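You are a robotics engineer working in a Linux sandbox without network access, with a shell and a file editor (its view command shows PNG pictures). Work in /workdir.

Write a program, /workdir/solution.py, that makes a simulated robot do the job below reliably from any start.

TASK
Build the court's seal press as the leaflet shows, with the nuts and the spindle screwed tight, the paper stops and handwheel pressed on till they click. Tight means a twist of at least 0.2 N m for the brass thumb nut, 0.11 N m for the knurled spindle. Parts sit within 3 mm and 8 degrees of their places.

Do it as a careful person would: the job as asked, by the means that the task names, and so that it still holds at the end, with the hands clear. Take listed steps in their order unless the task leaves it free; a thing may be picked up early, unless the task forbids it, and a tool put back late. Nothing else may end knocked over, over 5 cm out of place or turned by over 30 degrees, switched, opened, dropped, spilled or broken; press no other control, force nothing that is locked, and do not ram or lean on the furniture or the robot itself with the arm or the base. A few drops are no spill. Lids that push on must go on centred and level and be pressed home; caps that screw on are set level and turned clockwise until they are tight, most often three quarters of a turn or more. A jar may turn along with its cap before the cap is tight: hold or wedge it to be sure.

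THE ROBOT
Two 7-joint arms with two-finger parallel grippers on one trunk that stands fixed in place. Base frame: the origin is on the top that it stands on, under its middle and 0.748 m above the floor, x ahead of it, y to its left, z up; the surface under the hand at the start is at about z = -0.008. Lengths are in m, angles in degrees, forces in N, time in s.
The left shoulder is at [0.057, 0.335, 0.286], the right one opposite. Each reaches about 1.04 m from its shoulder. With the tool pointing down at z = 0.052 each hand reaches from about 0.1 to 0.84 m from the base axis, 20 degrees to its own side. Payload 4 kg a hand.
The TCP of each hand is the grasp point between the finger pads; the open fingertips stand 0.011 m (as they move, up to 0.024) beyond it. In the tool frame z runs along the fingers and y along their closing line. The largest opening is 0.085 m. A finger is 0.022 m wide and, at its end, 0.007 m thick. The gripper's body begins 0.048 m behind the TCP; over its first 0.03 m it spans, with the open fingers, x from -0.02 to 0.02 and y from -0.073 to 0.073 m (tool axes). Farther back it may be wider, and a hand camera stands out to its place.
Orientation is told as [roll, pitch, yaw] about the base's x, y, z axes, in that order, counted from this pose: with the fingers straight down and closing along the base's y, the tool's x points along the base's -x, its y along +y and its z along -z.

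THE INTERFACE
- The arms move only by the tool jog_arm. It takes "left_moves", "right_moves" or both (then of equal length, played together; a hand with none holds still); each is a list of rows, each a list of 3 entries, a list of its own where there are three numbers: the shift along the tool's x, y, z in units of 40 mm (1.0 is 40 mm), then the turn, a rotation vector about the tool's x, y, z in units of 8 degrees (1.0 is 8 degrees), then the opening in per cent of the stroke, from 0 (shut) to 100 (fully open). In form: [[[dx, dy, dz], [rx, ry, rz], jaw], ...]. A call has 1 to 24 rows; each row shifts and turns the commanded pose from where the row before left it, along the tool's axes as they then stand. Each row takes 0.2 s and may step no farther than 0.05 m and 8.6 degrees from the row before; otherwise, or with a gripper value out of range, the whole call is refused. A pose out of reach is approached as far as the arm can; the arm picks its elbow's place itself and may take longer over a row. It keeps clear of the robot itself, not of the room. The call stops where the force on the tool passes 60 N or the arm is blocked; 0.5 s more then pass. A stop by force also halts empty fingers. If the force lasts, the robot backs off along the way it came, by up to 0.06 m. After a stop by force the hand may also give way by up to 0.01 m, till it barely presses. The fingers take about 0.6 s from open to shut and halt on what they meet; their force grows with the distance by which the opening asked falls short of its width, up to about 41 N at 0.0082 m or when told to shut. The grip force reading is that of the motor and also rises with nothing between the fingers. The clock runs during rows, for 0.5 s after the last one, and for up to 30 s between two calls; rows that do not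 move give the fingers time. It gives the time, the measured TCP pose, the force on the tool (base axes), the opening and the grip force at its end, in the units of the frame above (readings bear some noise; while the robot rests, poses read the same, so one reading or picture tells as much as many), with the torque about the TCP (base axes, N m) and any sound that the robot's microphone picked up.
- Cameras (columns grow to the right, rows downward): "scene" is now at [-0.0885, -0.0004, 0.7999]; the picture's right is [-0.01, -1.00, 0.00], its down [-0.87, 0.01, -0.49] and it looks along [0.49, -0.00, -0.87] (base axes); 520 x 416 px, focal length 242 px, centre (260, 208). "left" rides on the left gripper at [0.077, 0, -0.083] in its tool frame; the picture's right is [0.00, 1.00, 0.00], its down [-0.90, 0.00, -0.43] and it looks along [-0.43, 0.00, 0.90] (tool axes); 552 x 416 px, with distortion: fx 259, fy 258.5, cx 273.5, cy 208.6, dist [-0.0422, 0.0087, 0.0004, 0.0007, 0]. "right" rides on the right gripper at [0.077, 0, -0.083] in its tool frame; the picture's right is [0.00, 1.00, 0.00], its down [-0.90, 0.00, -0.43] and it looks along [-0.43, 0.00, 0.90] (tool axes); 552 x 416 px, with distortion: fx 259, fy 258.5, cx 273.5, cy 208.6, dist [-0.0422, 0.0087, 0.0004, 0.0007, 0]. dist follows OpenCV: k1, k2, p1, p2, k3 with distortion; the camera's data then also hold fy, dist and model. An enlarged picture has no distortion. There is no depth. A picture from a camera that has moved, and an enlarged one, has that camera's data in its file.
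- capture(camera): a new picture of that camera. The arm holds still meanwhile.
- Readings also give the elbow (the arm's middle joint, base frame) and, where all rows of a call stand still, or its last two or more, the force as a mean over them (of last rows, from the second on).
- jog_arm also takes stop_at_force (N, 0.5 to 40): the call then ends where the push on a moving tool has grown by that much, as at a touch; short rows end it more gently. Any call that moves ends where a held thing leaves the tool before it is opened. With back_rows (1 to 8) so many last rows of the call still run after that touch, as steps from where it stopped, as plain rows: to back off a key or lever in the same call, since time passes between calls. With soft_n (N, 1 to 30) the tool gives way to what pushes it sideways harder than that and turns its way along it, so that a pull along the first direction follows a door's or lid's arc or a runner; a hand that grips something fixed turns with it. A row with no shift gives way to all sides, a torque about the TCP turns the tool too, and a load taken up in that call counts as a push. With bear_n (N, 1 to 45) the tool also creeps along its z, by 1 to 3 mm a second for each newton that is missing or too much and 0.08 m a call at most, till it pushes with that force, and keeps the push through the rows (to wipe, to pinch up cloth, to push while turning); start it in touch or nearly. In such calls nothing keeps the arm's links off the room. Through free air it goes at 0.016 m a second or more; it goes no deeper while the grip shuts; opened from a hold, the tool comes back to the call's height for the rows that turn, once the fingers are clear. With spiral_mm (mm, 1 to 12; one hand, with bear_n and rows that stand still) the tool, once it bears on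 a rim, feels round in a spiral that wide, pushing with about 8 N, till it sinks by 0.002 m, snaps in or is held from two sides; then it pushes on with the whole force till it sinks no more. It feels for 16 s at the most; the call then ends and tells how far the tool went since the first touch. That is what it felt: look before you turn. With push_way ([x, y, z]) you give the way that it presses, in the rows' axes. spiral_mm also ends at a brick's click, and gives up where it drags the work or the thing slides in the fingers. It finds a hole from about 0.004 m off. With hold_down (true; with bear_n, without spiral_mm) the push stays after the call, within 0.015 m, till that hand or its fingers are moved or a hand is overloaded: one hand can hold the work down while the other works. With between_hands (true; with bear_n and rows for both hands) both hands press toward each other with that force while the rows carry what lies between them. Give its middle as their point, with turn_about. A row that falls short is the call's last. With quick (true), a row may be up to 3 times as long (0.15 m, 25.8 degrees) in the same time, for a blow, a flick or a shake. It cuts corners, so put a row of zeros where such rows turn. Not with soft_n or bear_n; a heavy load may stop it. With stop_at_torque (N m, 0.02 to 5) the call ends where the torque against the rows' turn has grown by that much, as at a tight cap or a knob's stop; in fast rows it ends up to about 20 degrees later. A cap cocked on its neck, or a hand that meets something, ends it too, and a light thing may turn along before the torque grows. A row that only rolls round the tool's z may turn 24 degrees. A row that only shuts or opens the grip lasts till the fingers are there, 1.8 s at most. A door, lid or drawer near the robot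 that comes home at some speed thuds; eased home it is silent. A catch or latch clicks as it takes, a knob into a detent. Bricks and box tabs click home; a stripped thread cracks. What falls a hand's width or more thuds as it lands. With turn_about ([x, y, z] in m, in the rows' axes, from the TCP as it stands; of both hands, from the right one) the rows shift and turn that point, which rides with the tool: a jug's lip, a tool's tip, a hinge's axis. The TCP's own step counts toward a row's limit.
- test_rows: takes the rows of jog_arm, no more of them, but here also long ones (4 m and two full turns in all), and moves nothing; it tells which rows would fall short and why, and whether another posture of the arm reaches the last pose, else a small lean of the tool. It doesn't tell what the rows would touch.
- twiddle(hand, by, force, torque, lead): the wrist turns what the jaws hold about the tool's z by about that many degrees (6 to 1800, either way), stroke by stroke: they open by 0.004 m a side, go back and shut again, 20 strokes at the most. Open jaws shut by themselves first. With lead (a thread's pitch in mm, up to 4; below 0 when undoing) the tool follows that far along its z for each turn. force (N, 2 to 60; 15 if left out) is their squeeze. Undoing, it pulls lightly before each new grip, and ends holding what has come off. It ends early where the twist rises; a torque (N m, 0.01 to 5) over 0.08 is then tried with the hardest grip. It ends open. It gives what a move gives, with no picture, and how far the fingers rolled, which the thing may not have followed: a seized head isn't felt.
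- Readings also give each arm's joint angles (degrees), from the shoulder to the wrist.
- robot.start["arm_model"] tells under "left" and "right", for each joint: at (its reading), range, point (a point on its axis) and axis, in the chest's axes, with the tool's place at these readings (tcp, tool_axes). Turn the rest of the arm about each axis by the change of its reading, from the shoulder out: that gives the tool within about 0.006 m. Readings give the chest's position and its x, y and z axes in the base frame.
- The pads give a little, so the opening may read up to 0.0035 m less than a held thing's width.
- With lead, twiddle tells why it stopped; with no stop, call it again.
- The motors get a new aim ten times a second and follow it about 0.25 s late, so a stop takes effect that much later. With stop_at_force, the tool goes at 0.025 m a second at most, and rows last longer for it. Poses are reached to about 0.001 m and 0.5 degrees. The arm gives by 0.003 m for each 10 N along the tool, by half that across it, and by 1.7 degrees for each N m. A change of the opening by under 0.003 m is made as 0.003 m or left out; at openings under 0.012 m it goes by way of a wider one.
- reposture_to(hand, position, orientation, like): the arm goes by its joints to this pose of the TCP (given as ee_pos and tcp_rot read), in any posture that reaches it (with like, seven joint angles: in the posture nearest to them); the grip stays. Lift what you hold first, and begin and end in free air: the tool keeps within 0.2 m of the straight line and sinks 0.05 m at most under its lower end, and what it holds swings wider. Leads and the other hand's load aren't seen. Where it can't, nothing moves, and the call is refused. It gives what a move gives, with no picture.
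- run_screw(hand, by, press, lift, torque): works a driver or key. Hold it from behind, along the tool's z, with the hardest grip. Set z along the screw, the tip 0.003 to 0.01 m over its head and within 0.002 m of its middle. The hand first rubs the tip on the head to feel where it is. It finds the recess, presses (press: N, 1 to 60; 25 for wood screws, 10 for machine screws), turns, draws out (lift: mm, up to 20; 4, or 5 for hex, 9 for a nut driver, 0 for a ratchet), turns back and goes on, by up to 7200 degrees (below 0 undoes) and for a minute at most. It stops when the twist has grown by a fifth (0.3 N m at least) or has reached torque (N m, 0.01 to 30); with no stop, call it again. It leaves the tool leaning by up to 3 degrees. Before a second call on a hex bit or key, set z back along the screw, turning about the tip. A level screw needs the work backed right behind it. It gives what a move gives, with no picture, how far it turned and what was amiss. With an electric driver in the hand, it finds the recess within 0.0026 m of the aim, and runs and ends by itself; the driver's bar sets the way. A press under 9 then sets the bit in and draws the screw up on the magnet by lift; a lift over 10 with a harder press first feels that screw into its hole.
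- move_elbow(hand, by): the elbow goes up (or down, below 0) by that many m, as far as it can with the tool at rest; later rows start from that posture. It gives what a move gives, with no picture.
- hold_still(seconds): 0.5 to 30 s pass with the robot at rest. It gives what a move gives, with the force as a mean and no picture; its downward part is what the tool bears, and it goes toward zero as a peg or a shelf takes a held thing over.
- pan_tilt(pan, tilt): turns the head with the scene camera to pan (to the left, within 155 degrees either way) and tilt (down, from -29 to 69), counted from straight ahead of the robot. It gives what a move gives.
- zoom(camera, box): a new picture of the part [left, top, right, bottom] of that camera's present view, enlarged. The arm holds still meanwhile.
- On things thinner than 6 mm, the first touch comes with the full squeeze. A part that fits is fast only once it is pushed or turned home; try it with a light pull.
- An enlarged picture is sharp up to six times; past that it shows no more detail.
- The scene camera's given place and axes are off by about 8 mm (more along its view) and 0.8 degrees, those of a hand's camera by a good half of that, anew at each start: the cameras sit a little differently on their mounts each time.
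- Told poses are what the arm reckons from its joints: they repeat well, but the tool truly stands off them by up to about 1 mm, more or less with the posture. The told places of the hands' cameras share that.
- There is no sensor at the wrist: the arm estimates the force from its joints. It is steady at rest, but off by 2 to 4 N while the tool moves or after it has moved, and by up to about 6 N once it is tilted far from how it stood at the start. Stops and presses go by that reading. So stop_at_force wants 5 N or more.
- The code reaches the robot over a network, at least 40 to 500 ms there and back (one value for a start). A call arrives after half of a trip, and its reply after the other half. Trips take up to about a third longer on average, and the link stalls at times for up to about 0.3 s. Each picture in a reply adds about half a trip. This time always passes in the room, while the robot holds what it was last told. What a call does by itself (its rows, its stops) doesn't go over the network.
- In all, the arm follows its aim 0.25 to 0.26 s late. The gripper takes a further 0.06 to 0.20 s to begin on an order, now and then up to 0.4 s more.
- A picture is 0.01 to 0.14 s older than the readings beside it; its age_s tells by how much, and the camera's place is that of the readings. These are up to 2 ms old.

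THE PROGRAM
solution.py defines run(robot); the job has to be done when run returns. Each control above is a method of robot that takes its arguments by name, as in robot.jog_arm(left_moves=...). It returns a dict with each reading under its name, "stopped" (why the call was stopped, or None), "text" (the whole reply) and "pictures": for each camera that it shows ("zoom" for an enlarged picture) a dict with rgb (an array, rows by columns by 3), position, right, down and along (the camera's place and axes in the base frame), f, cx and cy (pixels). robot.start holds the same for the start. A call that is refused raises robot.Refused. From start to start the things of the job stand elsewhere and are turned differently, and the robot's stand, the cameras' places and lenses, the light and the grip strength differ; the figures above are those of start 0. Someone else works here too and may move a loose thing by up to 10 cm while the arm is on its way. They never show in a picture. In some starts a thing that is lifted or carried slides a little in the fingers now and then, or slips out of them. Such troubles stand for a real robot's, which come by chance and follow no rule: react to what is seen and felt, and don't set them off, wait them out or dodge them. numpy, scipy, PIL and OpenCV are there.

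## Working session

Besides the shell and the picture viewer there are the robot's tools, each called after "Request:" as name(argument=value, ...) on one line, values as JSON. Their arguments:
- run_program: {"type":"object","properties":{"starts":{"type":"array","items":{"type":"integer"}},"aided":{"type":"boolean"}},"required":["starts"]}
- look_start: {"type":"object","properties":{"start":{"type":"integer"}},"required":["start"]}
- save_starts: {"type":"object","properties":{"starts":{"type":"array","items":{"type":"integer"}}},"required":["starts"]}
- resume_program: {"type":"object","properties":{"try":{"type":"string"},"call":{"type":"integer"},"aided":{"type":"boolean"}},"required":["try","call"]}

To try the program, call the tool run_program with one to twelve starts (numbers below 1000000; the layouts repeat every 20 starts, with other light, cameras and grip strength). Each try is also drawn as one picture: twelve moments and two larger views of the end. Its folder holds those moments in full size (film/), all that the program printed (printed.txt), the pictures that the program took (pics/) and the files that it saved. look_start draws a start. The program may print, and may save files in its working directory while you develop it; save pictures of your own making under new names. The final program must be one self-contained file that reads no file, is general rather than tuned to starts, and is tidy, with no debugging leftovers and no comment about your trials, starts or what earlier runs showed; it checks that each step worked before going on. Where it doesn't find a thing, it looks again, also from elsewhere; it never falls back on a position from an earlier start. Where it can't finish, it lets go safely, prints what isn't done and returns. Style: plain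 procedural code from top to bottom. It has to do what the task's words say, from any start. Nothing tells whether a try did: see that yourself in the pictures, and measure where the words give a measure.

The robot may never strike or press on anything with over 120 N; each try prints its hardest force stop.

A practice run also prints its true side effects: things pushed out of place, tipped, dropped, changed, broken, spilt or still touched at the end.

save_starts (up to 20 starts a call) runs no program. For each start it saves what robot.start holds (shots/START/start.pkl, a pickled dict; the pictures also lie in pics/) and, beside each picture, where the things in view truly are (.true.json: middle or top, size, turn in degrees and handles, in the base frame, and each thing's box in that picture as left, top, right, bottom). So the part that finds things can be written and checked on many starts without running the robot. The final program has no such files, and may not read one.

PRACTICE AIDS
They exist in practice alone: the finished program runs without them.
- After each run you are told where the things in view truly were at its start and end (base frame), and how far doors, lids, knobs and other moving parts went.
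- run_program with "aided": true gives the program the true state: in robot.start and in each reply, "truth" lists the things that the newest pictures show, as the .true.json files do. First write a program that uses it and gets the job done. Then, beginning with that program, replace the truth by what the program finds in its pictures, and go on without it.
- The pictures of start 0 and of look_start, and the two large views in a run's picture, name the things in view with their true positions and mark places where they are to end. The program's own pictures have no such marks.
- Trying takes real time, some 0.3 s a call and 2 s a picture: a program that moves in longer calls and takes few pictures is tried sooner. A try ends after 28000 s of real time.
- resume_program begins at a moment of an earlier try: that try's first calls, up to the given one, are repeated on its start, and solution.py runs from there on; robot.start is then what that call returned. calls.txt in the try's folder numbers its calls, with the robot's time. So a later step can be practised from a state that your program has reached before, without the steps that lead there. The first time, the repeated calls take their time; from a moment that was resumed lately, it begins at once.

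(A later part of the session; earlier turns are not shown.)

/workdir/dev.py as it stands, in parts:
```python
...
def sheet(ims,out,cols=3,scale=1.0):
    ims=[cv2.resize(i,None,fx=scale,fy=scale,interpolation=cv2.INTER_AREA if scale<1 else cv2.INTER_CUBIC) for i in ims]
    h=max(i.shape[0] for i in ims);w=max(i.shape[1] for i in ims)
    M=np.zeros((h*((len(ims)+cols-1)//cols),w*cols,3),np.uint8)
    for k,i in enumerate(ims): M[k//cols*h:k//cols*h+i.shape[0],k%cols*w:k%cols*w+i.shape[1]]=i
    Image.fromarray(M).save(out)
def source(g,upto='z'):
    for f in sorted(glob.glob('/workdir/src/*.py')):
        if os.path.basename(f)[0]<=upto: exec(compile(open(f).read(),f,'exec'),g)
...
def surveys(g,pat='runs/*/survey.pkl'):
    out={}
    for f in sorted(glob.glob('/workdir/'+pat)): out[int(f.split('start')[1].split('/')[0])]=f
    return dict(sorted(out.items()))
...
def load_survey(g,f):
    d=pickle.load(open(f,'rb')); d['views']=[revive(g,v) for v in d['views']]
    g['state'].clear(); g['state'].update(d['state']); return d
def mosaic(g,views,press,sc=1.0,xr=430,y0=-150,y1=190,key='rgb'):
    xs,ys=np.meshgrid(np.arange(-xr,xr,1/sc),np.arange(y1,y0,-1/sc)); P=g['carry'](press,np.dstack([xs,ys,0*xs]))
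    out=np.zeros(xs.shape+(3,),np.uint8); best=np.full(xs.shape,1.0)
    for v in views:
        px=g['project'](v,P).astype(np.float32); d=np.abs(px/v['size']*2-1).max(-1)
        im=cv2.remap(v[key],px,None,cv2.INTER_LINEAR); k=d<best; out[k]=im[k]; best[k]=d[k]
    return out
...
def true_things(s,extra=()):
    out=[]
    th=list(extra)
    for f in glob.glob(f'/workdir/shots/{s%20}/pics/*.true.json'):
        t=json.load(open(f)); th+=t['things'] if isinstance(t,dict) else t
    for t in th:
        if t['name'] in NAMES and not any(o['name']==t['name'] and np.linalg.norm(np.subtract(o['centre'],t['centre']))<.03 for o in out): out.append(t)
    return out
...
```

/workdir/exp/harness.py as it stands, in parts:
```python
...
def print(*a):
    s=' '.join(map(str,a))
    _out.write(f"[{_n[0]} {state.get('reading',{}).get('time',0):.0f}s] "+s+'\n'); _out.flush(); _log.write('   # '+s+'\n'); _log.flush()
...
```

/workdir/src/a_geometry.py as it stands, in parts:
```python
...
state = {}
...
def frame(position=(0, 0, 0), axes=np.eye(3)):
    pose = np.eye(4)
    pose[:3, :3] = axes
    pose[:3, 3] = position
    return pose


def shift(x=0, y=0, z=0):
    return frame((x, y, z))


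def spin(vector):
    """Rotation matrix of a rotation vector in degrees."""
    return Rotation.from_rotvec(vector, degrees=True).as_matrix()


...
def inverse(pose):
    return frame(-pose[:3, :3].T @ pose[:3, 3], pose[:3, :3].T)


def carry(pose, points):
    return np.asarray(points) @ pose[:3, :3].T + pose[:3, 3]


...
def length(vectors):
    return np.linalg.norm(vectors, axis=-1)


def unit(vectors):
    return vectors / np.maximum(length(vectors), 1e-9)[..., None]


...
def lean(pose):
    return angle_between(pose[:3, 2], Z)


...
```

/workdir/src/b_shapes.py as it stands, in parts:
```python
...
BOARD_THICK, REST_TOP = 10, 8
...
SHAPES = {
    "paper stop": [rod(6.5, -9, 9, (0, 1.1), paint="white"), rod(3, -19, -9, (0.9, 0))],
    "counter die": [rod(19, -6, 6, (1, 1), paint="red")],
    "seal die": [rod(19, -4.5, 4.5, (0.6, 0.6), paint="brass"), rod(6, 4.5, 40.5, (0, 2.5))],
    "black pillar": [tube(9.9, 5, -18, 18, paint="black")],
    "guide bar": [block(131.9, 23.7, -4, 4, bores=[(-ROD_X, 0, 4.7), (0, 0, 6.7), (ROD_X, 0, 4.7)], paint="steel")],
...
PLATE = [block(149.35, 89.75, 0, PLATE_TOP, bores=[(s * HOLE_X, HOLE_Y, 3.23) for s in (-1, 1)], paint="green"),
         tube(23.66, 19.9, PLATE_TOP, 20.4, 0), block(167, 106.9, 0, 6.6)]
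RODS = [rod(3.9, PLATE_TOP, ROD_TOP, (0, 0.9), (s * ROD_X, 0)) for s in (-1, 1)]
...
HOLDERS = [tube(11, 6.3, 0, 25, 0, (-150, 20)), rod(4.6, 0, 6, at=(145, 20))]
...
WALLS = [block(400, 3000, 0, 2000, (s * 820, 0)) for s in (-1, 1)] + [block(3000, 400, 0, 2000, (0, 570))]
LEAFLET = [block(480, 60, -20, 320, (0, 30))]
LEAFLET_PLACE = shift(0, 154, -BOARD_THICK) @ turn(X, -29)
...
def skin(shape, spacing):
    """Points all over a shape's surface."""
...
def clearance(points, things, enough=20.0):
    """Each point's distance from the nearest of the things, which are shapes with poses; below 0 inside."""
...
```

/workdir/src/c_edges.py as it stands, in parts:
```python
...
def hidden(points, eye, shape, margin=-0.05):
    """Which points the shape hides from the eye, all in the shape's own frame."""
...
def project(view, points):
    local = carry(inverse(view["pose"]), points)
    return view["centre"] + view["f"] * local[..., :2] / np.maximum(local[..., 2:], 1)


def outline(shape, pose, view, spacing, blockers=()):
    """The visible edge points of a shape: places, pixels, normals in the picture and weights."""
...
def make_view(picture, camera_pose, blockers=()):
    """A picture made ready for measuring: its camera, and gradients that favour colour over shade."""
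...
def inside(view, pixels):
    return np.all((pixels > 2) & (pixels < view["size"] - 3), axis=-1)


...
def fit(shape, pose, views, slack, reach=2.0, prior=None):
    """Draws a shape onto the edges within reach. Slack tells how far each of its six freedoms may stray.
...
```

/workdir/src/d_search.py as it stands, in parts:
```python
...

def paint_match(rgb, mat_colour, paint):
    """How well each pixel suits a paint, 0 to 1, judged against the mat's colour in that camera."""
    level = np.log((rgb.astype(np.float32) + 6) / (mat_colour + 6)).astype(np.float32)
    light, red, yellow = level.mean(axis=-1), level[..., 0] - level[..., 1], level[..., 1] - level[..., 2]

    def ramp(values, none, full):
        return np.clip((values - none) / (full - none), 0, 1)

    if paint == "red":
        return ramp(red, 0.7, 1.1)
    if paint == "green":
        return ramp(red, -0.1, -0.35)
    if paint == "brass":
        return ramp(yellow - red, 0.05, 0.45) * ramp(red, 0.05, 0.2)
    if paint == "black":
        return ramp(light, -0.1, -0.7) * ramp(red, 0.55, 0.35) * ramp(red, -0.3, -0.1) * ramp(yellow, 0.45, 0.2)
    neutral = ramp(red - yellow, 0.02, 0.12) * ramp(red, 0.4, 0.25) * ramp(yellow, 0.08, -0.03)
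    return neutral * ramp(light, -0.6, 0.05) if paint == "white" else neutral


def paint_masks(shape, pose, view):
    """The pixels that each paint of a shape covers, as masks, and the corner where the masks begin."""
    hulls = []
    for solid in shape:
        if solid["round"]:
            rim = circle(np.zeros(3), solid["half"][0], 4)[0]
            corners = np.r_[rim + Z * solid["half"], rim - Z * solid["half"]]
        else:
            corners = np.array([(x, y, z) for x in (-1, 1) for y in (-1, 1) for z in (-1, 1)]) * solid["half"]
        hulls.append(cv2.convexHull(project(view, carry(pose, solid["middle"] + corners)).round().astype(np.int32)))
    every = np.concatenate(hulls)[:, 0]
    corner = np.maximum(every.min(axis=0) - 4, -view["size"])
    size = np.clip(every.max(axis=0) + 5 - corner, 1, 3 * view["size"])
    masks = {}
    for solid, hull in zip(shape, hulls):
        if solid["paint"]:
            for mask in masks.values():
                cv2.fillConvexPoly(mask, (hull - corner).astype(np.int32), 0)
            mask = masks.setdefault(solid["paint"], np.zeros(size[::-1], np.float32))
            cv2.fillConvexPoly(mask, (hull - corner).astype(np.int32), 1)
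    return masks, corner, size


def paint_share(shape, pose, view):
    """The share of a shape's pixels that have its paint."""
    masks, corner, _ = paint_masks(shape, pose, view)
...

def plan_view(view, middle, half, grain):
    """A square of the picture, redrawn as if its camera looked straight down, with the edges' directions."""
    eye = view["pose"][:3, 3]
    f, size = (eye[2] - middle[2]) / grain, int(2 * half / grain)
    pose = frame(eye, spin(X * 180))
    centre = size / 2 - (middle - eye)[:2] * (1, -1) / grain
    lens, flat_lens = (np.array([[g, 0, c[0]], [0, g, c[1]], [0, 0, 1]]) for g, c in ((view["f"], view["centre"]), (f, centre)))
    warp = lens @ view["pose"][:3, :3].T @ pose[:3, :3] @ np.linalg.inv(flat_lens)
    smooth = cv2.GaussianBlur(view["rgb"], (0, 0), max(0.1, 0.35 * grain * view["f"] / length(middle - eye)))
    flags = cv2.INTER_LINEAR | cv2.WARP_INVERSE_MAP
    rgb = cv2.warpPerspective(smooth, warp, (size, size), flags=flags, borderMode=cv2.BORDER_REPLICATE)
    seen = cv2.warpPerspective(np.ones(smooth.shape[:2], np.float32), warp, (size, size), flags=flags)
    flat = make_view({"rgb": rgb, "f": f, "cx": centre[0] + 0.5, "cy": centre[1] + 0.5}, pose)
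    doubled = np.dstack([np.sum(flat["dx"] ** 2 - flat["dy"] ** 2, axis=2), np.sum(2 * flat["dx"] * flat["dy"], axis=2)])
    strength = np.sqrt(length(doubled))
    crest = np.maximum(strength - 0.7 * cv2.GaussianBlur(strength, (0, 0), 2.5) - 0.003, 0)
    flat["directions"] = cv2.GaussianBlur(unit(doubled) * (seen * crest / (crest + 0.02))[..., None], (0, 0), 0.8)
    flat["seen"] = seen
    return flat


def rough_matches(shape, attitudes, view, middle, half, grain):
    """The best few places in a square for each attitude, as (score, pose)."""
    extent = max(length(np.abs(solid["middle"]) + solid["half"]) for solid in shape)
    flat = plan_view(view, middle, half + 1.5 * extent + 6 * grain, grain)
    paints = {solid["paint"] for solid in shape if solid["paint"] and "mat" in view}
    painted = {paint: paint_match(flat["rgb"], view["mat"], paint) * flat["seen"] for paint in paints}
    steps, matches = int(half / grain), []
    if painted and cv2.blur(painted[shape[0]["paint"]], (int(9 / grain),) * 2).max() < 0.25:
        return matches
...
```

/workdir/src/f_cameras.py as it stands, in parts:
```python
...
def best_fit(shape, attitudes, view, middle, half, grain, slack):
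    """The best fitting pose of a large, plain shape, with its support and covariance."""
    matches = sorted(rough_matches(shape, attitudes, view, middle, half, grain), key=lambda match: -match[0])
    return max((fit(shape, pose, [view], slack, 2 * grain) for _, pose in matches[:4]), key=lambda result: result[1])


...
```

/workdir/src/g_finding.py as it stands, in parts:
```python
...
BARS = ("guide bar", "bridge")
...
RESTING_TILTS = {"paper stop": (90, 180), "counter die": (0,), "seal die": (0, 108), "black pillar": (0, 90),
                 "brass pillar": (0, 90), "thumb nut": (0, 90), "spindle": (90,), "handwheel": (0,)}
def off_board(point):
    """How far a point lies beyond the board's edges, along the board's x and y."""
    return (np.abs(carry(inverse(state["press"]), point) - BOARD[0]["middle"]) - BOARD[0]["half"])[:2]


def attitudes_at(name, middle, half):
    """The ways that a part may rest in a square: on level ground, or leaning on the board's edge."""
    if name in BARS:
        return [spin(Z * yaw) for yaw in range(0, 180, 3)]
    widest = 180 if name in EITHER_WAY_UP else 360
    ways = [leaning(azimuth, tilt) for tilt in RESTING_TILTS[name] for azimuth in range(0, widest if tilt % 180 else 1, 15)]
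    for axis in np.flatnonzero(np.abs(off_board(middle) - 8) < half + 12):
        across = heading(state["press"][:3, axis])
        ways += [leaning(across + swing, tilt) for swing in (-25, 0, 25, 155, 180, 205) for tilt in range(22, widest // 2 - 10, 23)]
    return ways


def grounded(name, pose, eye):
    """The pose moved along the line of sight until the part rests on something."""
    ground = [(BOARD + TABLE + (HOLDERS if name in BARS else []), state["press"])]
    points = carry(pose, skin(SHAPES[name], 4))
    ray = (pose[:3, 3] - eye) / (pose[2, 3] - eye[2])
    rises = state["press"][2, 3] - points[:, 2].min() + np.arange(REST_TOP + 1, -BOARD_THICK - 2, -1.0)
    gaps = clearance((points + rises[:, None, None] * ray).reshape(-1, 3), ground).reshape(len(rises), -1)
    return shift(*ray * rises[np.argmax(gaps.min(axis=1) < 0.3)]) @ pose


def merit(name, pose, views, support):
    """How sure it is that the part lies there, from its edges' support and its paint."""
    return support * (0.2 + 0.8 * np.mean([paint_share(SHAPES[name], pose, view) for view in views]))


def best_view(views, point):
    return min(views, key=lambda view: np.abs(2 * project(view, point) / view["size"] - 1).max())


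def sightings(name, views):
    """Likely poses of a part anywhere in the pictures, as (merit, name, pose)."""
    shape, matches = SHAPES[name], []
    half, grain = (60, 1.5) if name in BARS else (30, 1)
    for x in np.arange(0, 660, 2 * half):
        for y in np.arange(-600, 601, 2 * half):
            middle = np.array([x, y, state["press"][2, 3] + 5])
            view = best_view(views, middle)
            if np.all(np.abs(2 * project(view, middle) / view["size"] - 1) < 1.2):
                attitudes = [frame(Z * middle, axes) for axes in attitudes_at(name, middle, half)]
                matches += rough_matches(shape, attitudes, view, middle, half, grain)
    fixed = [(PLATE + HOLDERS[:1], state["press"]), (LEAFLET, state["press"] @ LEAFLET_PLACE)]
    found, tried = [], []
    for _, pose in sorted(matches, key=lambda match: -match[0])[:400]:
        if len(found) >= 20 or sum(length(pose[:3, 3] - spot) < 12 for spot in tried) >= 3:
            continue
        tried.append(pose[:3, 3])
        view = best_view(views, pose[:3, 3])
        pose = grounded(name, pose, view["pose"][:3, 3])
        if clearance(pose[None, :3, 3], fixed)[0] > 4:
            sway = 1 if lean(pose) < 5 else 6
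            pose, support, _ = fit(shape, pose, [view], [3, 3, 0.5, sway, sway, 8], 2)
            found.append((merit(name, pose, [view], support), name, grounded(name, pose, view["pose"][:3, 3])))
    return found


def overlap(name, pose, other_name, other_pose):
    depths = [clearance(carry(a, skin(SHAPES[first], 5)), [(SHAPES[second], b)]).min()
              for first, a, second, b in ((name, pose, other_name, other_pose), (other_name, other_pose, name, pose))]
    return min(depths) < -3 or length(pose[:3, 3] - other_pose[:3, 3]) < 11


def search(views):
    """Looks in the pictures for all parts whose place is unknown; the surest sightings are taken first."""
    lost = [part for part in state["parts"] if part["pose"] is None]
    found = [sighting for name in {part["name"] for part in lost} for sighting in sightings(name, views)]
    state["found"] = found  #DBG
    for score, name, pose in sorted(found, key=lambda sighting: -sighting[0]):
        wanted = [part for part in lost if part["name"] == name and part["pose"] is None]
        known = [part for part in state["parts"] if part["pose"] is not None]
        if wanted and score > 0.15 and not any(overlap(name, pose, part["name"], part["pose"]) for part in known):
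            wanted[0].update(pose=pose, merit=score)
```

```bash
cd /workdir && kill -- -$(cat /tmp/bash_jobs.1000/0f12a825b9eb/pid) 2>/dev/null; python - <<'E'
s=open('src/d_search.py').read()
a=s.index('def paint_match'); b=s.index('def plan_view')
s=s[:a]+'''def ramp(values, none, full):
    return np.clip((values - none) / (full - none), 0, 1)


def tones(rgb, reference):
    """Lightness, redness and yellowness against a reference colour."""
    level = np.log((rgb.astype(np.float32) + 6) / (reference.astype(np.float32) + 6))
    return level.mean(axis=-1), level[..., 0] - level[..., 1], level[..., 1] - level[..., 2]


def standing_out(view):
    """How much each pixel differs from its surroundings, 0 to 1. A close view has no surroundings to go by."""
    scale = (view["pose"][2, 3] - state["press"][2, 3]) / view["f"] / 3
    if scale * view["size"][1] < 40:
        return 1
    small = cv2.resize(view["rgb"], None, fx=scale, fy=scale, interpolation=cv2.INTER_AREA)
    small = cv2.medianBlur(cv2.copyMakeBorder(small, *[13] * 4, cv2.BORDER_REFLECT), 27)[13:-13, 13:-13]
    light, red, yellow = tones(view["rgb"], cv2.resize(small, view["size"]))
    return ramp(np.sqrt(0.3 * light ** 2 + 2 * red ** 2 + yellow ** 2), 0.08, 0.22)


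def paint_map(view, paint):
    """How well each pixel suits a paint, 0 to 1, judged against the mat's colour in that camera."""
    if "paints" not in view:
        light, red, yellow = tones(view["rgb"], view["mat"])
        neutral = ramp(red, 0.4, 0.25) * ramp(red, -0.15, -0.05) * ramp(yellow, 0.2, 0.03)
        paints = {"red": ramp(red, 0.7, 1.1),
                  "green": ramp(red, -0.1, -0.35),
                  "brass": ramp(yellow - 0.5 * red, 0.15, 0.55) * ramp(red, 0.05, 0.2),
                  "black": ramp(light, -0.3, -0.7) * ramp(red, 0.65, 0.4) * ramp(red, -0.3, -0.1) * ramp(yellow, 0.55, 0.25),
                  "steel": neutral * np.maximum(ramp(red - yellow, 0.02, 0.12), ramp(light, -0.2, -0.6)),
                  "white": neutral * ramp(red - yellow, 0.02, 0.12) * ramp(light, -0.5, 0.1)}
        odd = standing_out(view)
        view["paints"] = {name: (match * odd).astype(np.float32) for name, match in paints.items()}
    return view["paints"][paint]


def paint_pattern(shape, pose, view):
    """Weights that average over a shape's painted pixels, less its fringe, and the corner where they begin."""
    hulls = [cv2.convexHull(project(view, carry(pose, skin([solid], 5 if solid["round"] else 200))).round().astype(np.int32))
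             for solid in shape]
    fringe = int(3 * view["f"] / length(pose[:3, 3] - view["pose"][:3, 3])) + 1
    every = np.concatenate(hulls)[:, 0]
    corner = np.maximum(every.min(axis=0) - fringe - 2, -view["size"])
    size = np.clip(every.max(axis=0) + fringe + 3 - corner, 1, 3 * view["size"])
    painted, whole = np.zeros((2, size[1], size[0]), np.float32)
    for solid, hull in zip(shape, hulls):
        cv2.fillConvexPoly(painted, (hull - corner).astype(np.int32), int(solid["paint"] == shape[0]["paint"]))
        cv2.fillConvexPoly(whole, (hull - corner).astype(np.int32), 1)
    ring = cv2.dilate(whole, np.ones((2 * fringe + 1,) * 2)) - whole
    return painted / (painted.sum() + 1) - 0.7 * ring / (ring.sum() + 1), corner


def paint_share(shape, pose, view):
    """How well the shape's paint fills its outline in the picture, and stops there."""
    pattern, corner = paint_pattern(shape, pose, view)
    window = cv2.warpAffine(paint_map(view, shape[0]["paint"]), np.c_[np.eye(2), -corner], pattern.shape[::-1])
    return max(0.0, float(np.sum(window * pattern)))


'''+s[b:]
a=s.index('def plan_view')
s=s[:a]+'''def plan_view(view, middle, half, grain, paint):
    """A square of the picture, redrawn as if its camera looked straight down, with the edges' directions."""
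    eye = view["pose"][:3, 3]
    f, size = (eye[2] - middle[2]) / grain, int(2 * half / grain)
    pose = frame(eye, spin(X * 180))
    centre = size / 2 - (middle - eye)[:2] * (1, -1) / grain
    lens, flat_lens = (np.array([[g, 0, c[0]], [0, g, c[1]], [0, 0, 1]]) for g, c in ((view["f"], view["centre"]), (f, centre)))
    warp = lens @ view["pose"][:3, :3].T @ pose[:3, :3] @ np.linalg.inv(flat_lens)

    def redrawn(picture, border=cv2.BORDER_CONSTANT):
        return cv2.warpPerspective(picture, warp, (size, size), flags=cv2.INTER_LINEAR | cv2.WARP_INVERSE_MAP, borderMode=border)

    smooth = cv2.GaussianBlur(view["rgb"], (0, 0), max(0.1, 0.35 * grain * view["f"] / length(middle - eye)))
    flat = make_view({"rgb": redrawn(smooth, cv2.BORDER_REPLICATE), "f": f, "cx": centre[0] + 0.5, "cy": centre[1] + 0.5}, pose)
    doubled = np.dstack([np.sum(flat["dx"] ** 2 - flat["dy"] ** 2, axis=2), np.sum(2 * flat["dx"] * flat["dy"], axis=2)])
    strength = np.sqrt(length(doubled)) * redrawn(np.ones(smooth.shape[:2], np.float32))
    crest = np.maximum(strength - 0.7 * cv2.GaussianBlur(strength, (0, 0), 2.5) - 0.003, 0)
    flat["directions"] = cv2.GaussianBlur(unit(doubled) * (crest / (crest + 0.02))[..., None], (0, 0), 0.8)
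    if paint:
        flat["paint"] = redrawn(paint_map(view, paint))
    return flat


def rough_matches(shape, attitudes, view, middle, half, grain, paint=None):
    """The best place in a square for each attitude, as (score, pose), best first."""
    extent = max(length(np.abs(solid["middle"]) + solid["half"]) for solid in shape)
    flat = plan_view(view, middle, half + 1.5 * extent + 8 * grain, grain, paint)
    steps, matches = int(half / grain), []
    for attitude in attitudes:
        pose = shift(*middle[:2]) @ attitude
        _, pixels, normals, weights = outline(shape, pose, flat, 1.5 * grain)
        painted, corner = paint_pattern(shape, pose, flat)
        low, high = corner - steps, corner + painted.shape[::-1] + steps
        if low.min() < 0 or np.any(high > flat["size"]):
            continue
        window = np.s_[low[1]:high[1], low[0]:high[0]]
        pattern = np.zeros((*painted.shape, 2), np.float32)
        spots = (pixels - corner).round().astype(int)
        doubled = np.c_[normals[:, 0] ** 2 - normals[:, 1] ** 2, 2 * normals[:, 0] * normals[:, 1]]
        np.add.at(pattern, (spots[:, 1], spots[:, 0]), doubled * (weights / weights.sum())[:, None])
        scores = np.maximum(cv2.matchTemplate(flat["directions"][window], pattern, cv2.TM_CCORR), 0)
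        if paint:
            scores *= 0.15 + np.maximum(cv2.matchTemplate(flat["paint"][window], painted, cv2.TM_CCORR), 0)
        _, score, _, spot = cv2.minMaxLoc(scores)
        scale = (view["pose"][2, 3] - pose[2, 3]) / flat["f"]
        matches.append((score, shift((spot[0] - steps) * scale, (steps - spot[1]) * scale) @ pose))
    return sorted(matches, key=lambda match: -match[0])


'''
open('src/d_search.py','w').write(s)

s=open('src/f_cameras.py').read()
s=s.replace('sorted(rough_matches(shape, attitudes, view, middle, half, grain), key=lambda match: -match[0])','rough_matches(shape, attitudes, view, middle, half, grain)')
open('src/f_cameras.py','w').write(s)

s=open('src/g_finding.py').read()
a=s.index('def sightings'); b=s.index('def overlap')
s=s[:a]+'''def furniture():
    return [(PLATE + RODS + HOLDERS, state["press"]), (LEAFLET, state["press"] @ LEAFLET_PLACE)]


def other_parts(part=None):
    return [(SHAPES[other["name"]], other["pose"]) for other in state["parts"] if other is not part and other["pose"] is not None]


def likely_spots(name, views):
    """Spots of a part's paint that no known thing accounts for, the most striking first."""
    level = state["press"][2, 3]
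    grid = np.array([(x, y, level + 6) for x in range(0, 700, 5) for y in range(-650, 650, 5)])
    grid = grid[clearance(grid, [(WALLS, state["press"])]) > 10]
    strength = np.zeros(len(grid))
    for view in views:
        eye, pixels = view["pose"][:3, 3], project(view, grid).astype(int)
        blur = min(SHAPES[name][0]["half"][1], 12) * view["f"] / (eye[2] - level)
        paint = paint_map(view, SHAPES[name][0]["paint"])
        paint = cv2.blur(paint, (int(1.5 * blur) + 1,) * 2) - 0.7 * cv2.blur(paint, (int(6 * blur) + 1,) * 2)
        seen = np.flatnonzero(inside(view, pixels))
        seen = seen[paint[pixels[seen, 1], pixels[seen, 0]] > 0.1]
        for shape, pose in furniture() + other_parts():
            behind = grid[seen] + (grid[seen] - eye) * 16 / (eye[2] - level)
            seen = seen[~hidden(carry(inverse(pose), behind), carry(inverse(pose), eye), shape, 1.5)]
        strength[seen] = np.maximum(strength[seen], paint[pixels[seen, 1], pixels[seen, 0]])
    spots = []
    while strength.max() > 0.1 and len(spots) < 10:
        spots.append(grid[strength.argmax()])
        strength[length(grid - spots[-1]) < (40 if name in BARS else 18)] = 0
    return spots


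def may_rest(name, pose):
    """Whether a part can stay in a pose: as it does on level ground, or propped on the board's edge."""
    tilts = RESTING_TILTS.get(name, (0,))
    return min(abs(lean(pose) - tilt) for tilt in tilts) < 5 or -1 < off_board(pose[:3, 3]).max() < 18


def sightings_at(name, view, spot, half):
    """Likely poses of a part near a spot, as (merit, name, pose)."""
    shape, eye, found = SHAPES[name], view["pose"][:3, 3], []
    attitudes = [frame(Z * spot, axes) for axes in attitudes_at(name, spot, half)]
    for _, pose in rough_matches(shape, attitudes, view, spot, half, 1.5 if name in BARS else 0.8, shape[0]["paint"]):
        if len(found) < 4 and may_rest(name, pose := grounded(name, pose, eye)):
            sway = 1 if lean(pose) < 5 else 6
            pose, support, _ = fit(shape, pose, [view], [3, 3, 0.5, sway, sway, 8], 1.5)
            found.append((merit(name, pose, [view], support), name, grounded(name, pose, eye)))
    return found


'''+s[b:]
a=s.index('def search(')
s=s[:a]+'''def search(views):
    """Looks in the pictures for all parts whose place is unknown: large ones first, and look-alikes together."""
    state["found"] = []  #DBG
    for names in (("counter die", "bridge", "handwheel"), ("guide bar", "seal die"),
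                  ("black pillar", "brass pillar", "thumb nut"), ("paper stop", "spindle")):
        lost = [part for part in state["parts"] if part["pose"] is None and part["name"] in names]
        found = [sighting for name in {part["name"] for part in lost} for spot in likely_spots(name, views)
                 for sighting in sightings_at(name, best_view(views, spot), spot, SHAPES[name][0]["half"].max() + 10)]
        state["found"] += found  #DBG
        for score, name, pose in sorted(found, key=lambda sighting: -sighting[0]):
            wanted = [part for part in lost if part["name"] == name and part["pose"] is None]
            known = [part for part in state["parts"] if part["pose"] is not None]
            if wanted and score > 0.15 and not any(overlap(name, pose, part["name"], part["pose"]) for part in known):
                wanted[0].update(pose=pose, merit=score)


'''
s=s.replace("np.abs(off_board(middle) - 8) < half + 12","np.abs(off_board(middle) - 8) < half")
open('src/g_finding.py','w').write(s)
E
time timeout 550 python exp/det.py
```

```text
['paper stop', 'counter die', 'seal die', 'black pillar', 'guide bar', 'brass pillar', 'bridge', 'thumb nut', 'spindle', 'handwheel']
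 0  17s 57 47 [24]| 66 [ 0]| 71 [13]| 69 57 [17]| 24 [16]| 62 60 [10]| 58(e3,t1) [ 0]| 62 45(e5,t3) [11]| 29 [20]| 69 [ 6]| 
 1  17s 26 24 [19]| 60 [ 4]| 63 [17]| 71 68 [16]| 24 [13]| 66 60 [ 0]| 57 [ 0]| 58 54(e3,t4) [ 0]| 38 [18]| 69 [ 6]| 
 2  15s 48 36 [17]| 60 [ 0]| 62 [ 0]| 68 59 [21]| 34 [11]| 56(e14,t0) 39 [ 0]| 59 [ 0]| 61 59 [31]| 37 [19]| 68 [ 4]| 
 3  16s 39 37 [22]| 63 [ 0]| 60 [ 0]| 72 65 [27]| LOST [11]| 71 62 [ 0]| 59 [ 0]| 62 62 [ 0]| 36 [19]| 66 [25]| 
 4  18s 37 36(e10,t0) [15]| 63 [ 0]| 29(e404,t90) [23]| 75 54 [25]| LOST [14]| 59 59 [29]| 59 [ 0]| 63 37 [35]| 42 [18]| 65 [ 6]| 
 5  17s 43 37 [18]| 65 [11]| 64 [19]| 71 65 [24]| LOST [10]| 63 59 [ 0]| 62 [ 0]| 64 64 [ 0]| 41 [20]| 70 [ 5]| 
 6  15s 53 42 [25]| 63 [ 0]| 68 [16]| 71 66 [24]| LOST [11]| 67 62 [23]| 60 [ 0]| 61 58 [24]| 45 [19]| 68 [ 6]| 
 7  14s 40 37 [19]| 68 [ 0]| 69 [12]| 71 58 [26]| 26 [13]| 63 62 [12]| 62 [ 0]| 63 60 [13]| 38 [18]| 68 [ 9]| 
 8  15s 38 37 [22]| 61 [ 0]| 69 [14]| 72 63 [23]| 24 [15]| 60 57 [16]| 63 [ 0]| 67 66 [15]| 38 [19]| 70 [30]| 
 9  18s 60(e3,t0) 53(e11,t63) [22]| 59(e3,t0) [ 0]| 63(e3,t0) [14]| 64(e3,t1) 57(e3,t0) [19]| 20(e3,t0) [15]| 56 49(e3,t0) [ 0]| 67(e4,t1) [ 0]| 59(e3,t0) 59 [ 0]| 35(e3,t1) [19]| 60 [17]| 
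10  17s 53 44 [21]| 68 [ 8]| 70 [18]| 72 63 [25]| 24 [15]| 57 52 [22]| 62 [ 0]| 58 51(e17,t23) [28]| 32 [15]| 69 [ 5]| 
11  17s 48 43 [19]| 69 [ 0]| 60 [16]| 77 62 [32]| 19(e187,t0) [10]| 62 61 [34]| 61 [ 0]| 60 59 [30]| 47 [22]| 65 [23]| 
12  18s 54(e3,t3) 42 [19]| 71 [ 9]| 73 [15]| 77 51(e7,t21) [17]| 26(e3,t0) [17]| 64 63 [ 9]| 59 [ 0]| 66 45(e5,t1) [17]| 49 [17]| 68 [20]| 
13  18s 54 42 [19]| 69 [ 9]| 72 [15]| 73 65 [21]| LOST [11]| 62 60 [ 0]| 62 [ 0]| 62 59 [ 0]| 48 [17]| 68 [ 6]| 
14  19s 53 52 [23]| 64 [ 0]| 66 [28]| 76 52 [21]| 24 [18]| 59 53 [31]| 60 [ 0]| 59 58(e7,t86) [25]| 39 [22]| 66 [ 7]| 
15  17s 54 41 [19]| 57 [ 0]| 69 [31]| 74 61 [29]| 32 [13]| 62 61 [33]| 61 [ 0]| 60 47 [33]| 47 [18]| 66 [10]| 
16  17s 54(e3,t4) 37 [23]| 57 [ 7]| 50 [19]| 72 68 [20]| 22 [11]| 55(e3,t1) 53 [10]| 57 [ 0]| 57 56 [ 0]| 28 [15]| 66 [29]| 
17  17s 37 36 [18]| 56 [ 0]| 62 [19]| 70 53(e13,t0) [14]| 29 [26]| 55 55 [17]| 62(e3,t0) [ 0]| 58(e7,t86) 53 [13]| 40 [12]| 70 [ 6]| 
18  15s 36 30 [27]| 58 [ 0]| 61 [19]| 74 71 [16]| LOST [13]| 61 57 [28]| 57 [ 0]| 59 59 [38]| 17(e533,t3) [17]| 66 [ 5]| 
19  17s 42 42 [18]| 66 [ 0]| 68 [21]| 66 62 [25]| 19(e240,t0) [13]| 62 60 [57]| 61 [ 0]| 58 54 [13]| 45 [19]| 69 [18]| 
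real	3m1.277s
user	5m58.518s
sys	0m0.351s
```

```bash
cd /workdir && cat > /tmp/t.py <<'E'
from dev import *
source(globals()); G=globals()
np.set_printoptions(precision=2,suppress=True,formatter={'float':lambda x:f'{x:5.2f}'})
for s,f in surveys(G).items():
    d=load_survey(G,f); views=d['views']; truth=true_things(s,d['truth']); mat=state['scene']['mat']
    def at(p,r):
        v=best_view(views,p); x,y=project(v,p).astype(int); return np.median(np.stack(tones(v['rgb'][max(y-r,0):y+r+1,x-r:x+r+1],mat),-1).reshape(-1,3),0)
    g=lambda n,r:[at(1000*np.array(t['centre']),r) for t in truth if t['name']==n]
    print(f'{s:2d}',mat.astype(int),'leaf',at(carry(state['press'],(0,162,0)),2),'bar',at(carry(state['press'],(-165,105,16)),6),'spin',*g('knurled spindle',8),'stop',*g('white paper stop',4),'mat',at(carry(state['press'],(-250,-100,0)),6))
E
python /tmp/t.py
```

```text
 0 [135 154 130] leaf [ 0.27  0.09 -0.08] bar [-0.03  0.10 -0.13] spin [ 0.02  0.11 -0.13] stop [ 0.48  0.06 -0.18] [ 0.37  0.08 -0.13] mat [ 0.09 -0.00 -0.01]
 1 [198 192 156] leaf [ 0.11  0.04 -0.11] bar [-0.08  0.07 -0.10] spin [-0.03  0.02 -0.14] stop [ 0.17  0.03 -0.14] [ 0.20  0.02 -0.16] mat [ 0.04 -0.00 -0.03]
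 2 [160 176 147] leaf [ 0.14  0.09 -0.07] bar [-0.14  0.10 -0.15] spin [ 0.26  0.06 -0.17] stop [ 0.31  0.06 -0.15] [ 0.18  0.09 -0.10] mat [ 0.05 -0.01 -0.01]
 3 [193 212 174] leaf [ 0.13  0.06 -0.10] bar [-0.07  0.06 -0.09] spin [-0.54  0.08 -0.06] stop [ 0.24  0.04 -0.16] [ 0.25  0.05 -0.18] mat [ 0.01 -0.00 -0.01]
 4 [188 203 161] leaf [ 0.16  0.07 -0.07] bar [-0.18  0.06 -0.12] spin [ 0.01  0.07 -0.15] stop [ 0.09  0.07 -0.08] [ 0.22  0.04 -0.13] mat [-0.31  0.01  0.02]
 5 [177 162 142] leaf [ 0.17  0.07 -0.09] bar [-0.06  0.09 -0.11] spin [-0.16  0.08 -0.14] stop [ 0.33  0.03 -0.12] [ 0.35  0.02 -0.14] mat [ 0.01 -0.00 -0.01]
 6 [150 148 117] leaf [ 0.22  0.12 -0.10] bar [-0.05  0.11 -0.15] spin [-0.11  0.10 -0.13] stop [ 0.42  0.09 -0.14] [ 0.31  0.10 -0.10] mat [ 0.03 -0.00 -0.01]
 7 [168 167 128] leaf [ 0.18  0.07 -0.06] bar [-0.01  0.08 -0.13] spin [-0.11  0.07 -0.12] stop [ 0.35  0.04 -0.17] [ 0.34  0.04 -0.17] mat [ 0.09 -0.00 -0.01]
 8 [200 198 163] leaf [ 0.11  0.09 -0.08] bar [-0.11  0.10 -0.12] spin [-0.66  0.06 -0.05] stop [ 0.25  0.05 -0.15] [ 0.23  0.07 -0.13] mat [ 0.03 -0.00 -0.01]
 9 [148 140 125] leaf [ 0.36  0.09 -0.06] bar [ 0.05  0.08 -0.12] spin [-0.46  0.07 -0.04] stop [ 0.49  0.06 -0.12] [ 0.47  0.06 -0.12] mat [ 0.12 -0.00  0.01]
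10 [159 152 119] leaf [ 0.23  0.06 -0.06] bar [-0.05  0.09 -0.12] spin [-0.70  0.06  0.00] stop [ 0.35  0.03 -0.15] [ 0.30  0.04 -0.13] mat [ 0.07 -0.00 -0.00]
11 [163 175 139] leaf [ 0.25  0.10 -0.07] bar [-0.09  0.09 -0.13] spin [-0.43  0.09 -0.07] stop [ 0.35  0.06 -0.13] [ 0.34  0.06 -0.13] mat [ 0.01 -0.01 -0.00]
12 [155 156 130] leaf [ 0.10  0.11 -0.05] bar [-0.08  0.09 -0.14] spin [-0.62  0.09 -0.10] stop [ 0.32  0.05 -0.14] [ 0.30  0.06 -0.13] mat [ 0.07  0.00 -0.01]
13 [169 156 124] leaf [ 0.27  0.07 -0.09] bar [ 0.04  0.10 -0.15] spin [-0.14  0.05 -0.14] stop [ 0.37  0.03 -0.16] [ 0.37  0.03 -0.16] mat [ 0.08 -0.00 -0.00]
14 [176 178 153] leaf [ 0.18  0.08 -0.09] bar [-0.12  0.08 -0.11] spin [-0.68  0.06 -0.04] stop [ 0.30  0.04 -0.10] [ 0.03  0.09 -0.07] mat [ 0.08 -0.01 -0.00]
15 [150 151 129] leaf [ 0.18  0.09 -0.07] bar [-0.04  0.09 -0.14] spin [-0.33  0.05 -0.10] stop [ 0.45  0.05 -0.16] [ 0.45  0.05 -0.15] mat [ 0.10  0.00  0.00]
16 [173 173 139] leaf [ 0.18  0.07 -0.09] bar [-0.07  0.08 -0.13] spin [-0.66  0.07 -0.03] stop [ 0.26  0.06 -0.12] [ 0.31  0.06 -0.14] mat [ 0.07  0.01 -0.02]
17 [157 165 146] leaf [ 0.18  0.08 -0.10] bar [-0.12  0.09 -0.13] spin [-0.19  0.10 -0.11] stop [ 0.23  0.06 -0.13] [ 0.29  0.05 -0.16] mat [ 0.04  0.00 -0.01]
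18 [188 183 151] leaf [ 0.13  0.06 -0.10] bar [-0.00  0.06 -0.09] spin [-0.52  0.07 -0.07] stop [ 0.27  0.02 -0.15] [ 0.22  0.04 -0.13] mat [ 0.05  0.00 -0.03]
19 [174 169 144] leaf [ 0.14  0.08 -0.10] bar [-0.03  0.08 -0.13] spin [-0.54  0.06 -0.09] stop [ 0.33  0.05 -0.17] [ 0.33  0.05 -0.18] mat [ 0.05 -0.01 -0.00]
```

```bash
cd /workdir && python - <<'E'
s=open('src/d_search.py').read()
s=s.replace('ramp(np.sqrt(0.3 * light ** 2 + 2 * red ** 2 + yellow ** 2), 0.08, 0.22)','ramp(np.sqrt(0.3 * light ** 2 + 6 * red ** 2 + 3 * yellow ** 2), 0.08, 0.22)')
s=s.replace('0.02, 0.12','0.04, 0.12')
open('src/d_search.py','w').write(s)
s=open('src/g_finding.py').read()
s=s.replace('''    rises = state["press"][2, 3] - points[:, 2].min() + np.arange(REST_TOP + 1, -BOARD_THICK - 2, -1.0)
    gaps = clearance((points + rises[:, None, None] * ray).reshape(-1, 3), ground).reshape(len(rises), -1)
    return shift(*ray * rises[np.argmax(gaps.min(axis=1) < 0.3)]) @ pose
''','''    rises = state["press"][2, 3] - points[:, 2].min() + np.arange(-BOARD_THICK, REST_TOP + 1)
    gaps = clearance((points + rises[:, None, None] * ray).reshape(-1, 3), ground).reshape(len(rises), -1).min(axis=1)
    return shift(*ray * rises[np.argmax(np.minimum(gaps, 0) - 0.25 * rises)]) @ pose
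''')
a=s.index('def sightings_at'); b=s.index('def overlap')
s=s[:a]+'''def sightings_at(name, view, spot, half):
    """Likely poses of a part near a spot, one for each tilt, as (merit, name, pose)."""
    shape, eye, found = SHAPES[name], view["pose"][:3, 3], {}
    attitudes = [frame(Z * spot, axes) for axes in attitudes_at(name, spot, half)]
    matches = rough_matches(shape, attitudes, view, spot, half, 1.5 if name in BARS else 0.8, shape[0]["paint"])
    for score, pose in matches[:40]:
        tilt = round(lean(pose))
        if tilt not in found and score > 0.5 * matches[0][0] and may_rest(name, pose := grounded(name, pose, eye)):
            sway = 3 if tilt % 90 else 0.5
            pose, support, _ = fit(shape, pose, [view], [3, 3, 0.5, sway, sway, 8], 1.5)
            found[tilt] = (merit(name, pose, [view], support) * (0.9 if tilt % 90 else 1), name, grounded(name, pose, eye))
    return list(found.values())


'''+s[b:]
s=s.replace('''(("counter die", "bridge", "handwheel"), ("guide bar", "seal die"),
                  ("black pillar", "brass pillar", "thumb nut"), ("paper stop", "spindle"))''','''(("counter die", "bridge", "handwheel"), ("guide bar", "black pillar"),
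                  ("seal die", "brass pillar", "thumb nut"), ("paper stop", "spindle"))''')
open('src/g_finding.py','w').write(s)
E
time timeout 550 python exp/det.py
```

```text
['paper stop', 'counter die', 'seal die', 'black pillar', 'guide bar', 'brass pillar', 'bridge', 'thumb nut', 'spindle', 'handwheel']
 0  15s 58 47 [24]| 66 [ 0]| 71 [19]| 68 56 [13]| 37(e21,t0) [13]| 62 59 [10]| 57(e22,t0) [ 0]| 62 42(e2,t67) [11]| 35 [22]| 69 [ 6]| 
 1  14s 36 33 [15]| 60 [ 0]| 62 [15]| 70 68 [16]| 36(e21,t0) [16]| 65 59 [45]| 54(e22,t0) [ 0]| 58 41(e4,t68) [ 0]| 40 [17]| 69 [ 3]| 
 2  13s 49 38 [17]| 60 [ 9]| 62 [17]| 67 56 [20]| 45(e11,t0) [12]| 59 38 [ 0]| 60(e22,t0) [ 0]| 60 59 [ 0]| 41 [21]| 68 [ 6]| 
 3  13s 42 39 [21]| 63 [ 0]| 60 [14]| 71 64 [27]| 32(e20,t0) [12]| 71 62 [ 0]| 56(e21,t0) [ 0]| 62 62 [ 0]| 37 [18]| 66 [24]| 
 4  13s 40 38 [16]| 63 [ 0]| 26(e514,t64) [26]| 74 52 [24]| 42(e21,t0) [15]| 59 25(e254,t65) [24]| 59 [ 0]| 63 33(e279,t68) [32]| 44 [20]| 55 [ 0]| 
 5  13s 46 40 [18]| 65 [ 0]| 64 [17]| 71 63 [24]| 19(e144,t0) [12]| 61 59 [ 0]| 61(e21,t0) [ 0]| 63 63 [ 0]| 42 [18]| 70 [ 5]| 
 6  13s 52 43 [25]| 62 [ 5]| 68 [16]| 70 66 [20]| 42(e21,t0) [12]| 62 25(e258,t90) [22]| 56(e22,t0) [ 0]| 61 55 [23]| 46 [16]| 68 [ 6]| 
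 7  13s 44 41 [15]| 68 [ 0]| 69 [11]| 71 57 [18]| 42(e12,t0) [13]| 63 62 [11]| 62(e22,t0) [ 0]| 63 60 [12]| 42 [18]| 67 [ 9]| 
 8  12s 41 39 [20]| 61 [ 0]| 68 [12]| 71 62 [19]| 36(e13,t0) [19]| 60 57 [15]| 62(e21,t0) [ 0]| 67 66 [13]| 39 [19]| 70 [24]| 
 9  14s 60(e3,t0) 51 [19]| 59(e3,t0) [ 0]| 64(e3,t0) [ 0]| 64(e3,t0) 57(e3,t0) [18]| 39(e13,t0) [16]| 56 49(e3,t0) [ 0]| 66(e4,t0) [ 0]| 59(e3,t0) 59 [ 0]| 38(e3,t0) [20]| 59 [16]| 
10  13s 53 43 [18]| 68 [ 8]| 70 [15]| 72 62 [18]| 34(e12,t0) [13]| 57 46 [13]| 60(e22,t0) [ 0]| 58 42(e4,t1) [16]| 35 [19]| 69 [ 5]| 
11  14s 48 46 [28]| 69 [ 0]| 60 [14]| 77 61 [23]| 39(e21,t0) [12]| 62 60 [ 0]| 59(e21,t0) [ 0]| 60 59 [25]| 17(e434,t21) [16]| 65 [21]| 
12  14s 54(e3,t0) 45 [19]| 70 [ 8]| 73 [12]| 77 45(e7,t22) [20]| 39(e21,t0) [17]| 63 63 [ 9]| 56(e23,t0) [ 0]| 66 38(e6,t2) [ 9]| 50 [18]| 68 [22]| 
13  14s 55 47 [18]| 69 [ 8]| 72 [13]| 72 62 [24]| 48(e21,t0) [13]| 62 59 [ 0]| 61(e22,t0) [ 0]| 62 59 [ 0]| 49 [16]| 68 [ 0]| 
14  15s 53 46 [23]| 64 [ 0]| 66 [27]| 75 51 [16]| 31(e21,t0) [20]| 59 53 [26]| 59(e21,t0) [ 0]| 59 58 [28]| 42 [22]| 65 [ 6]| 
15  14s 55 45 [17]| 57 [ 0]| 69 [26]| 73 60 [29]| 47(e21,t0) [12]| 62 60 [27]| 61(e22,t0) [ 0]| 47 32(e250,t69) [27]| 44 [19]| 65 [10]| 
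16  14s 51(e3,t0) 40 [23]| 57 [ 7]| 50 [13]| 71 67 [19]| 34(e20,t0) [14]| 55(e3,t0) 52 [ 0]| 57(e20,t0) [ 0]| 57 56 [ 0]| 30 [19]| 66 [27]| 
17  14s 41 40 [19]| 56 [ 0]| 62 [17]| 70 57 [19]| 45(e22,t0) [28]| 55 55 [14]| 60(e22,t0) [ 0]| 58 48 [11]| 43 [14]| 70 [10]| 
18  13s 42 40 [22]| 58 [ 0]| 61 [15]| 73 70 [15]| LOST [12]| 61 57 [28]| 57(e22,t0) [ 0]| 59 58 [27]| 37 [19]| 66 [ 6]| 
19  16s 47 46 [30]| 66 [ 0]| 68 [ 0]| 65 62 [24]| 19(e142,t0) [11]| 62 59 [ 0]| 60(e22,t0) [ 0]| 58 49 [ 0]| 17(e461,t0) [17]| 69 [17]| 
real	2m26.946s
user	4m47.472s
sys	0m0.374s
```

```bash
cd /workdir && cat > /tmp/p.py <<'E'
from dev import *
import sys
source(globals()); G=globals()
ims=[]
S=surveys(G)
for a in sys.argv[1:]:
    s,name=a.split(':'); s=int(s)
    d=load_survey(G,S[s]); views=d['views']; state['parts']=[]
    for v in views: v['pm']=(v['rgb']*0.35+paint_map(v,SHAPES[name][0]['paint'])[...,None]*165).astype(np.uint8)
    o=mosaic(G,views,state['press'],0.9,500,-230,280,key='pm')
    for k,p in enumerate(likely_spots(name,views)):
        q=carry(inverse(state['press']),p); cv2.putText(o,str(k),(int((q[0]+500)*.9)-5,int((280-q[1])*.9)+5),0,0.5,(255,0,0),2)
    cv2.putText(o,a,(5,25),0,0.7,(255,255,0),2); ims.append(o)
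sheet(ims,'v/a.png',2,0.9)
E
python /tmp/p.py "18:guide bar" "4:thumb nut" "11:spindle" "6:brass pillar"
```

```text
(no output)
```

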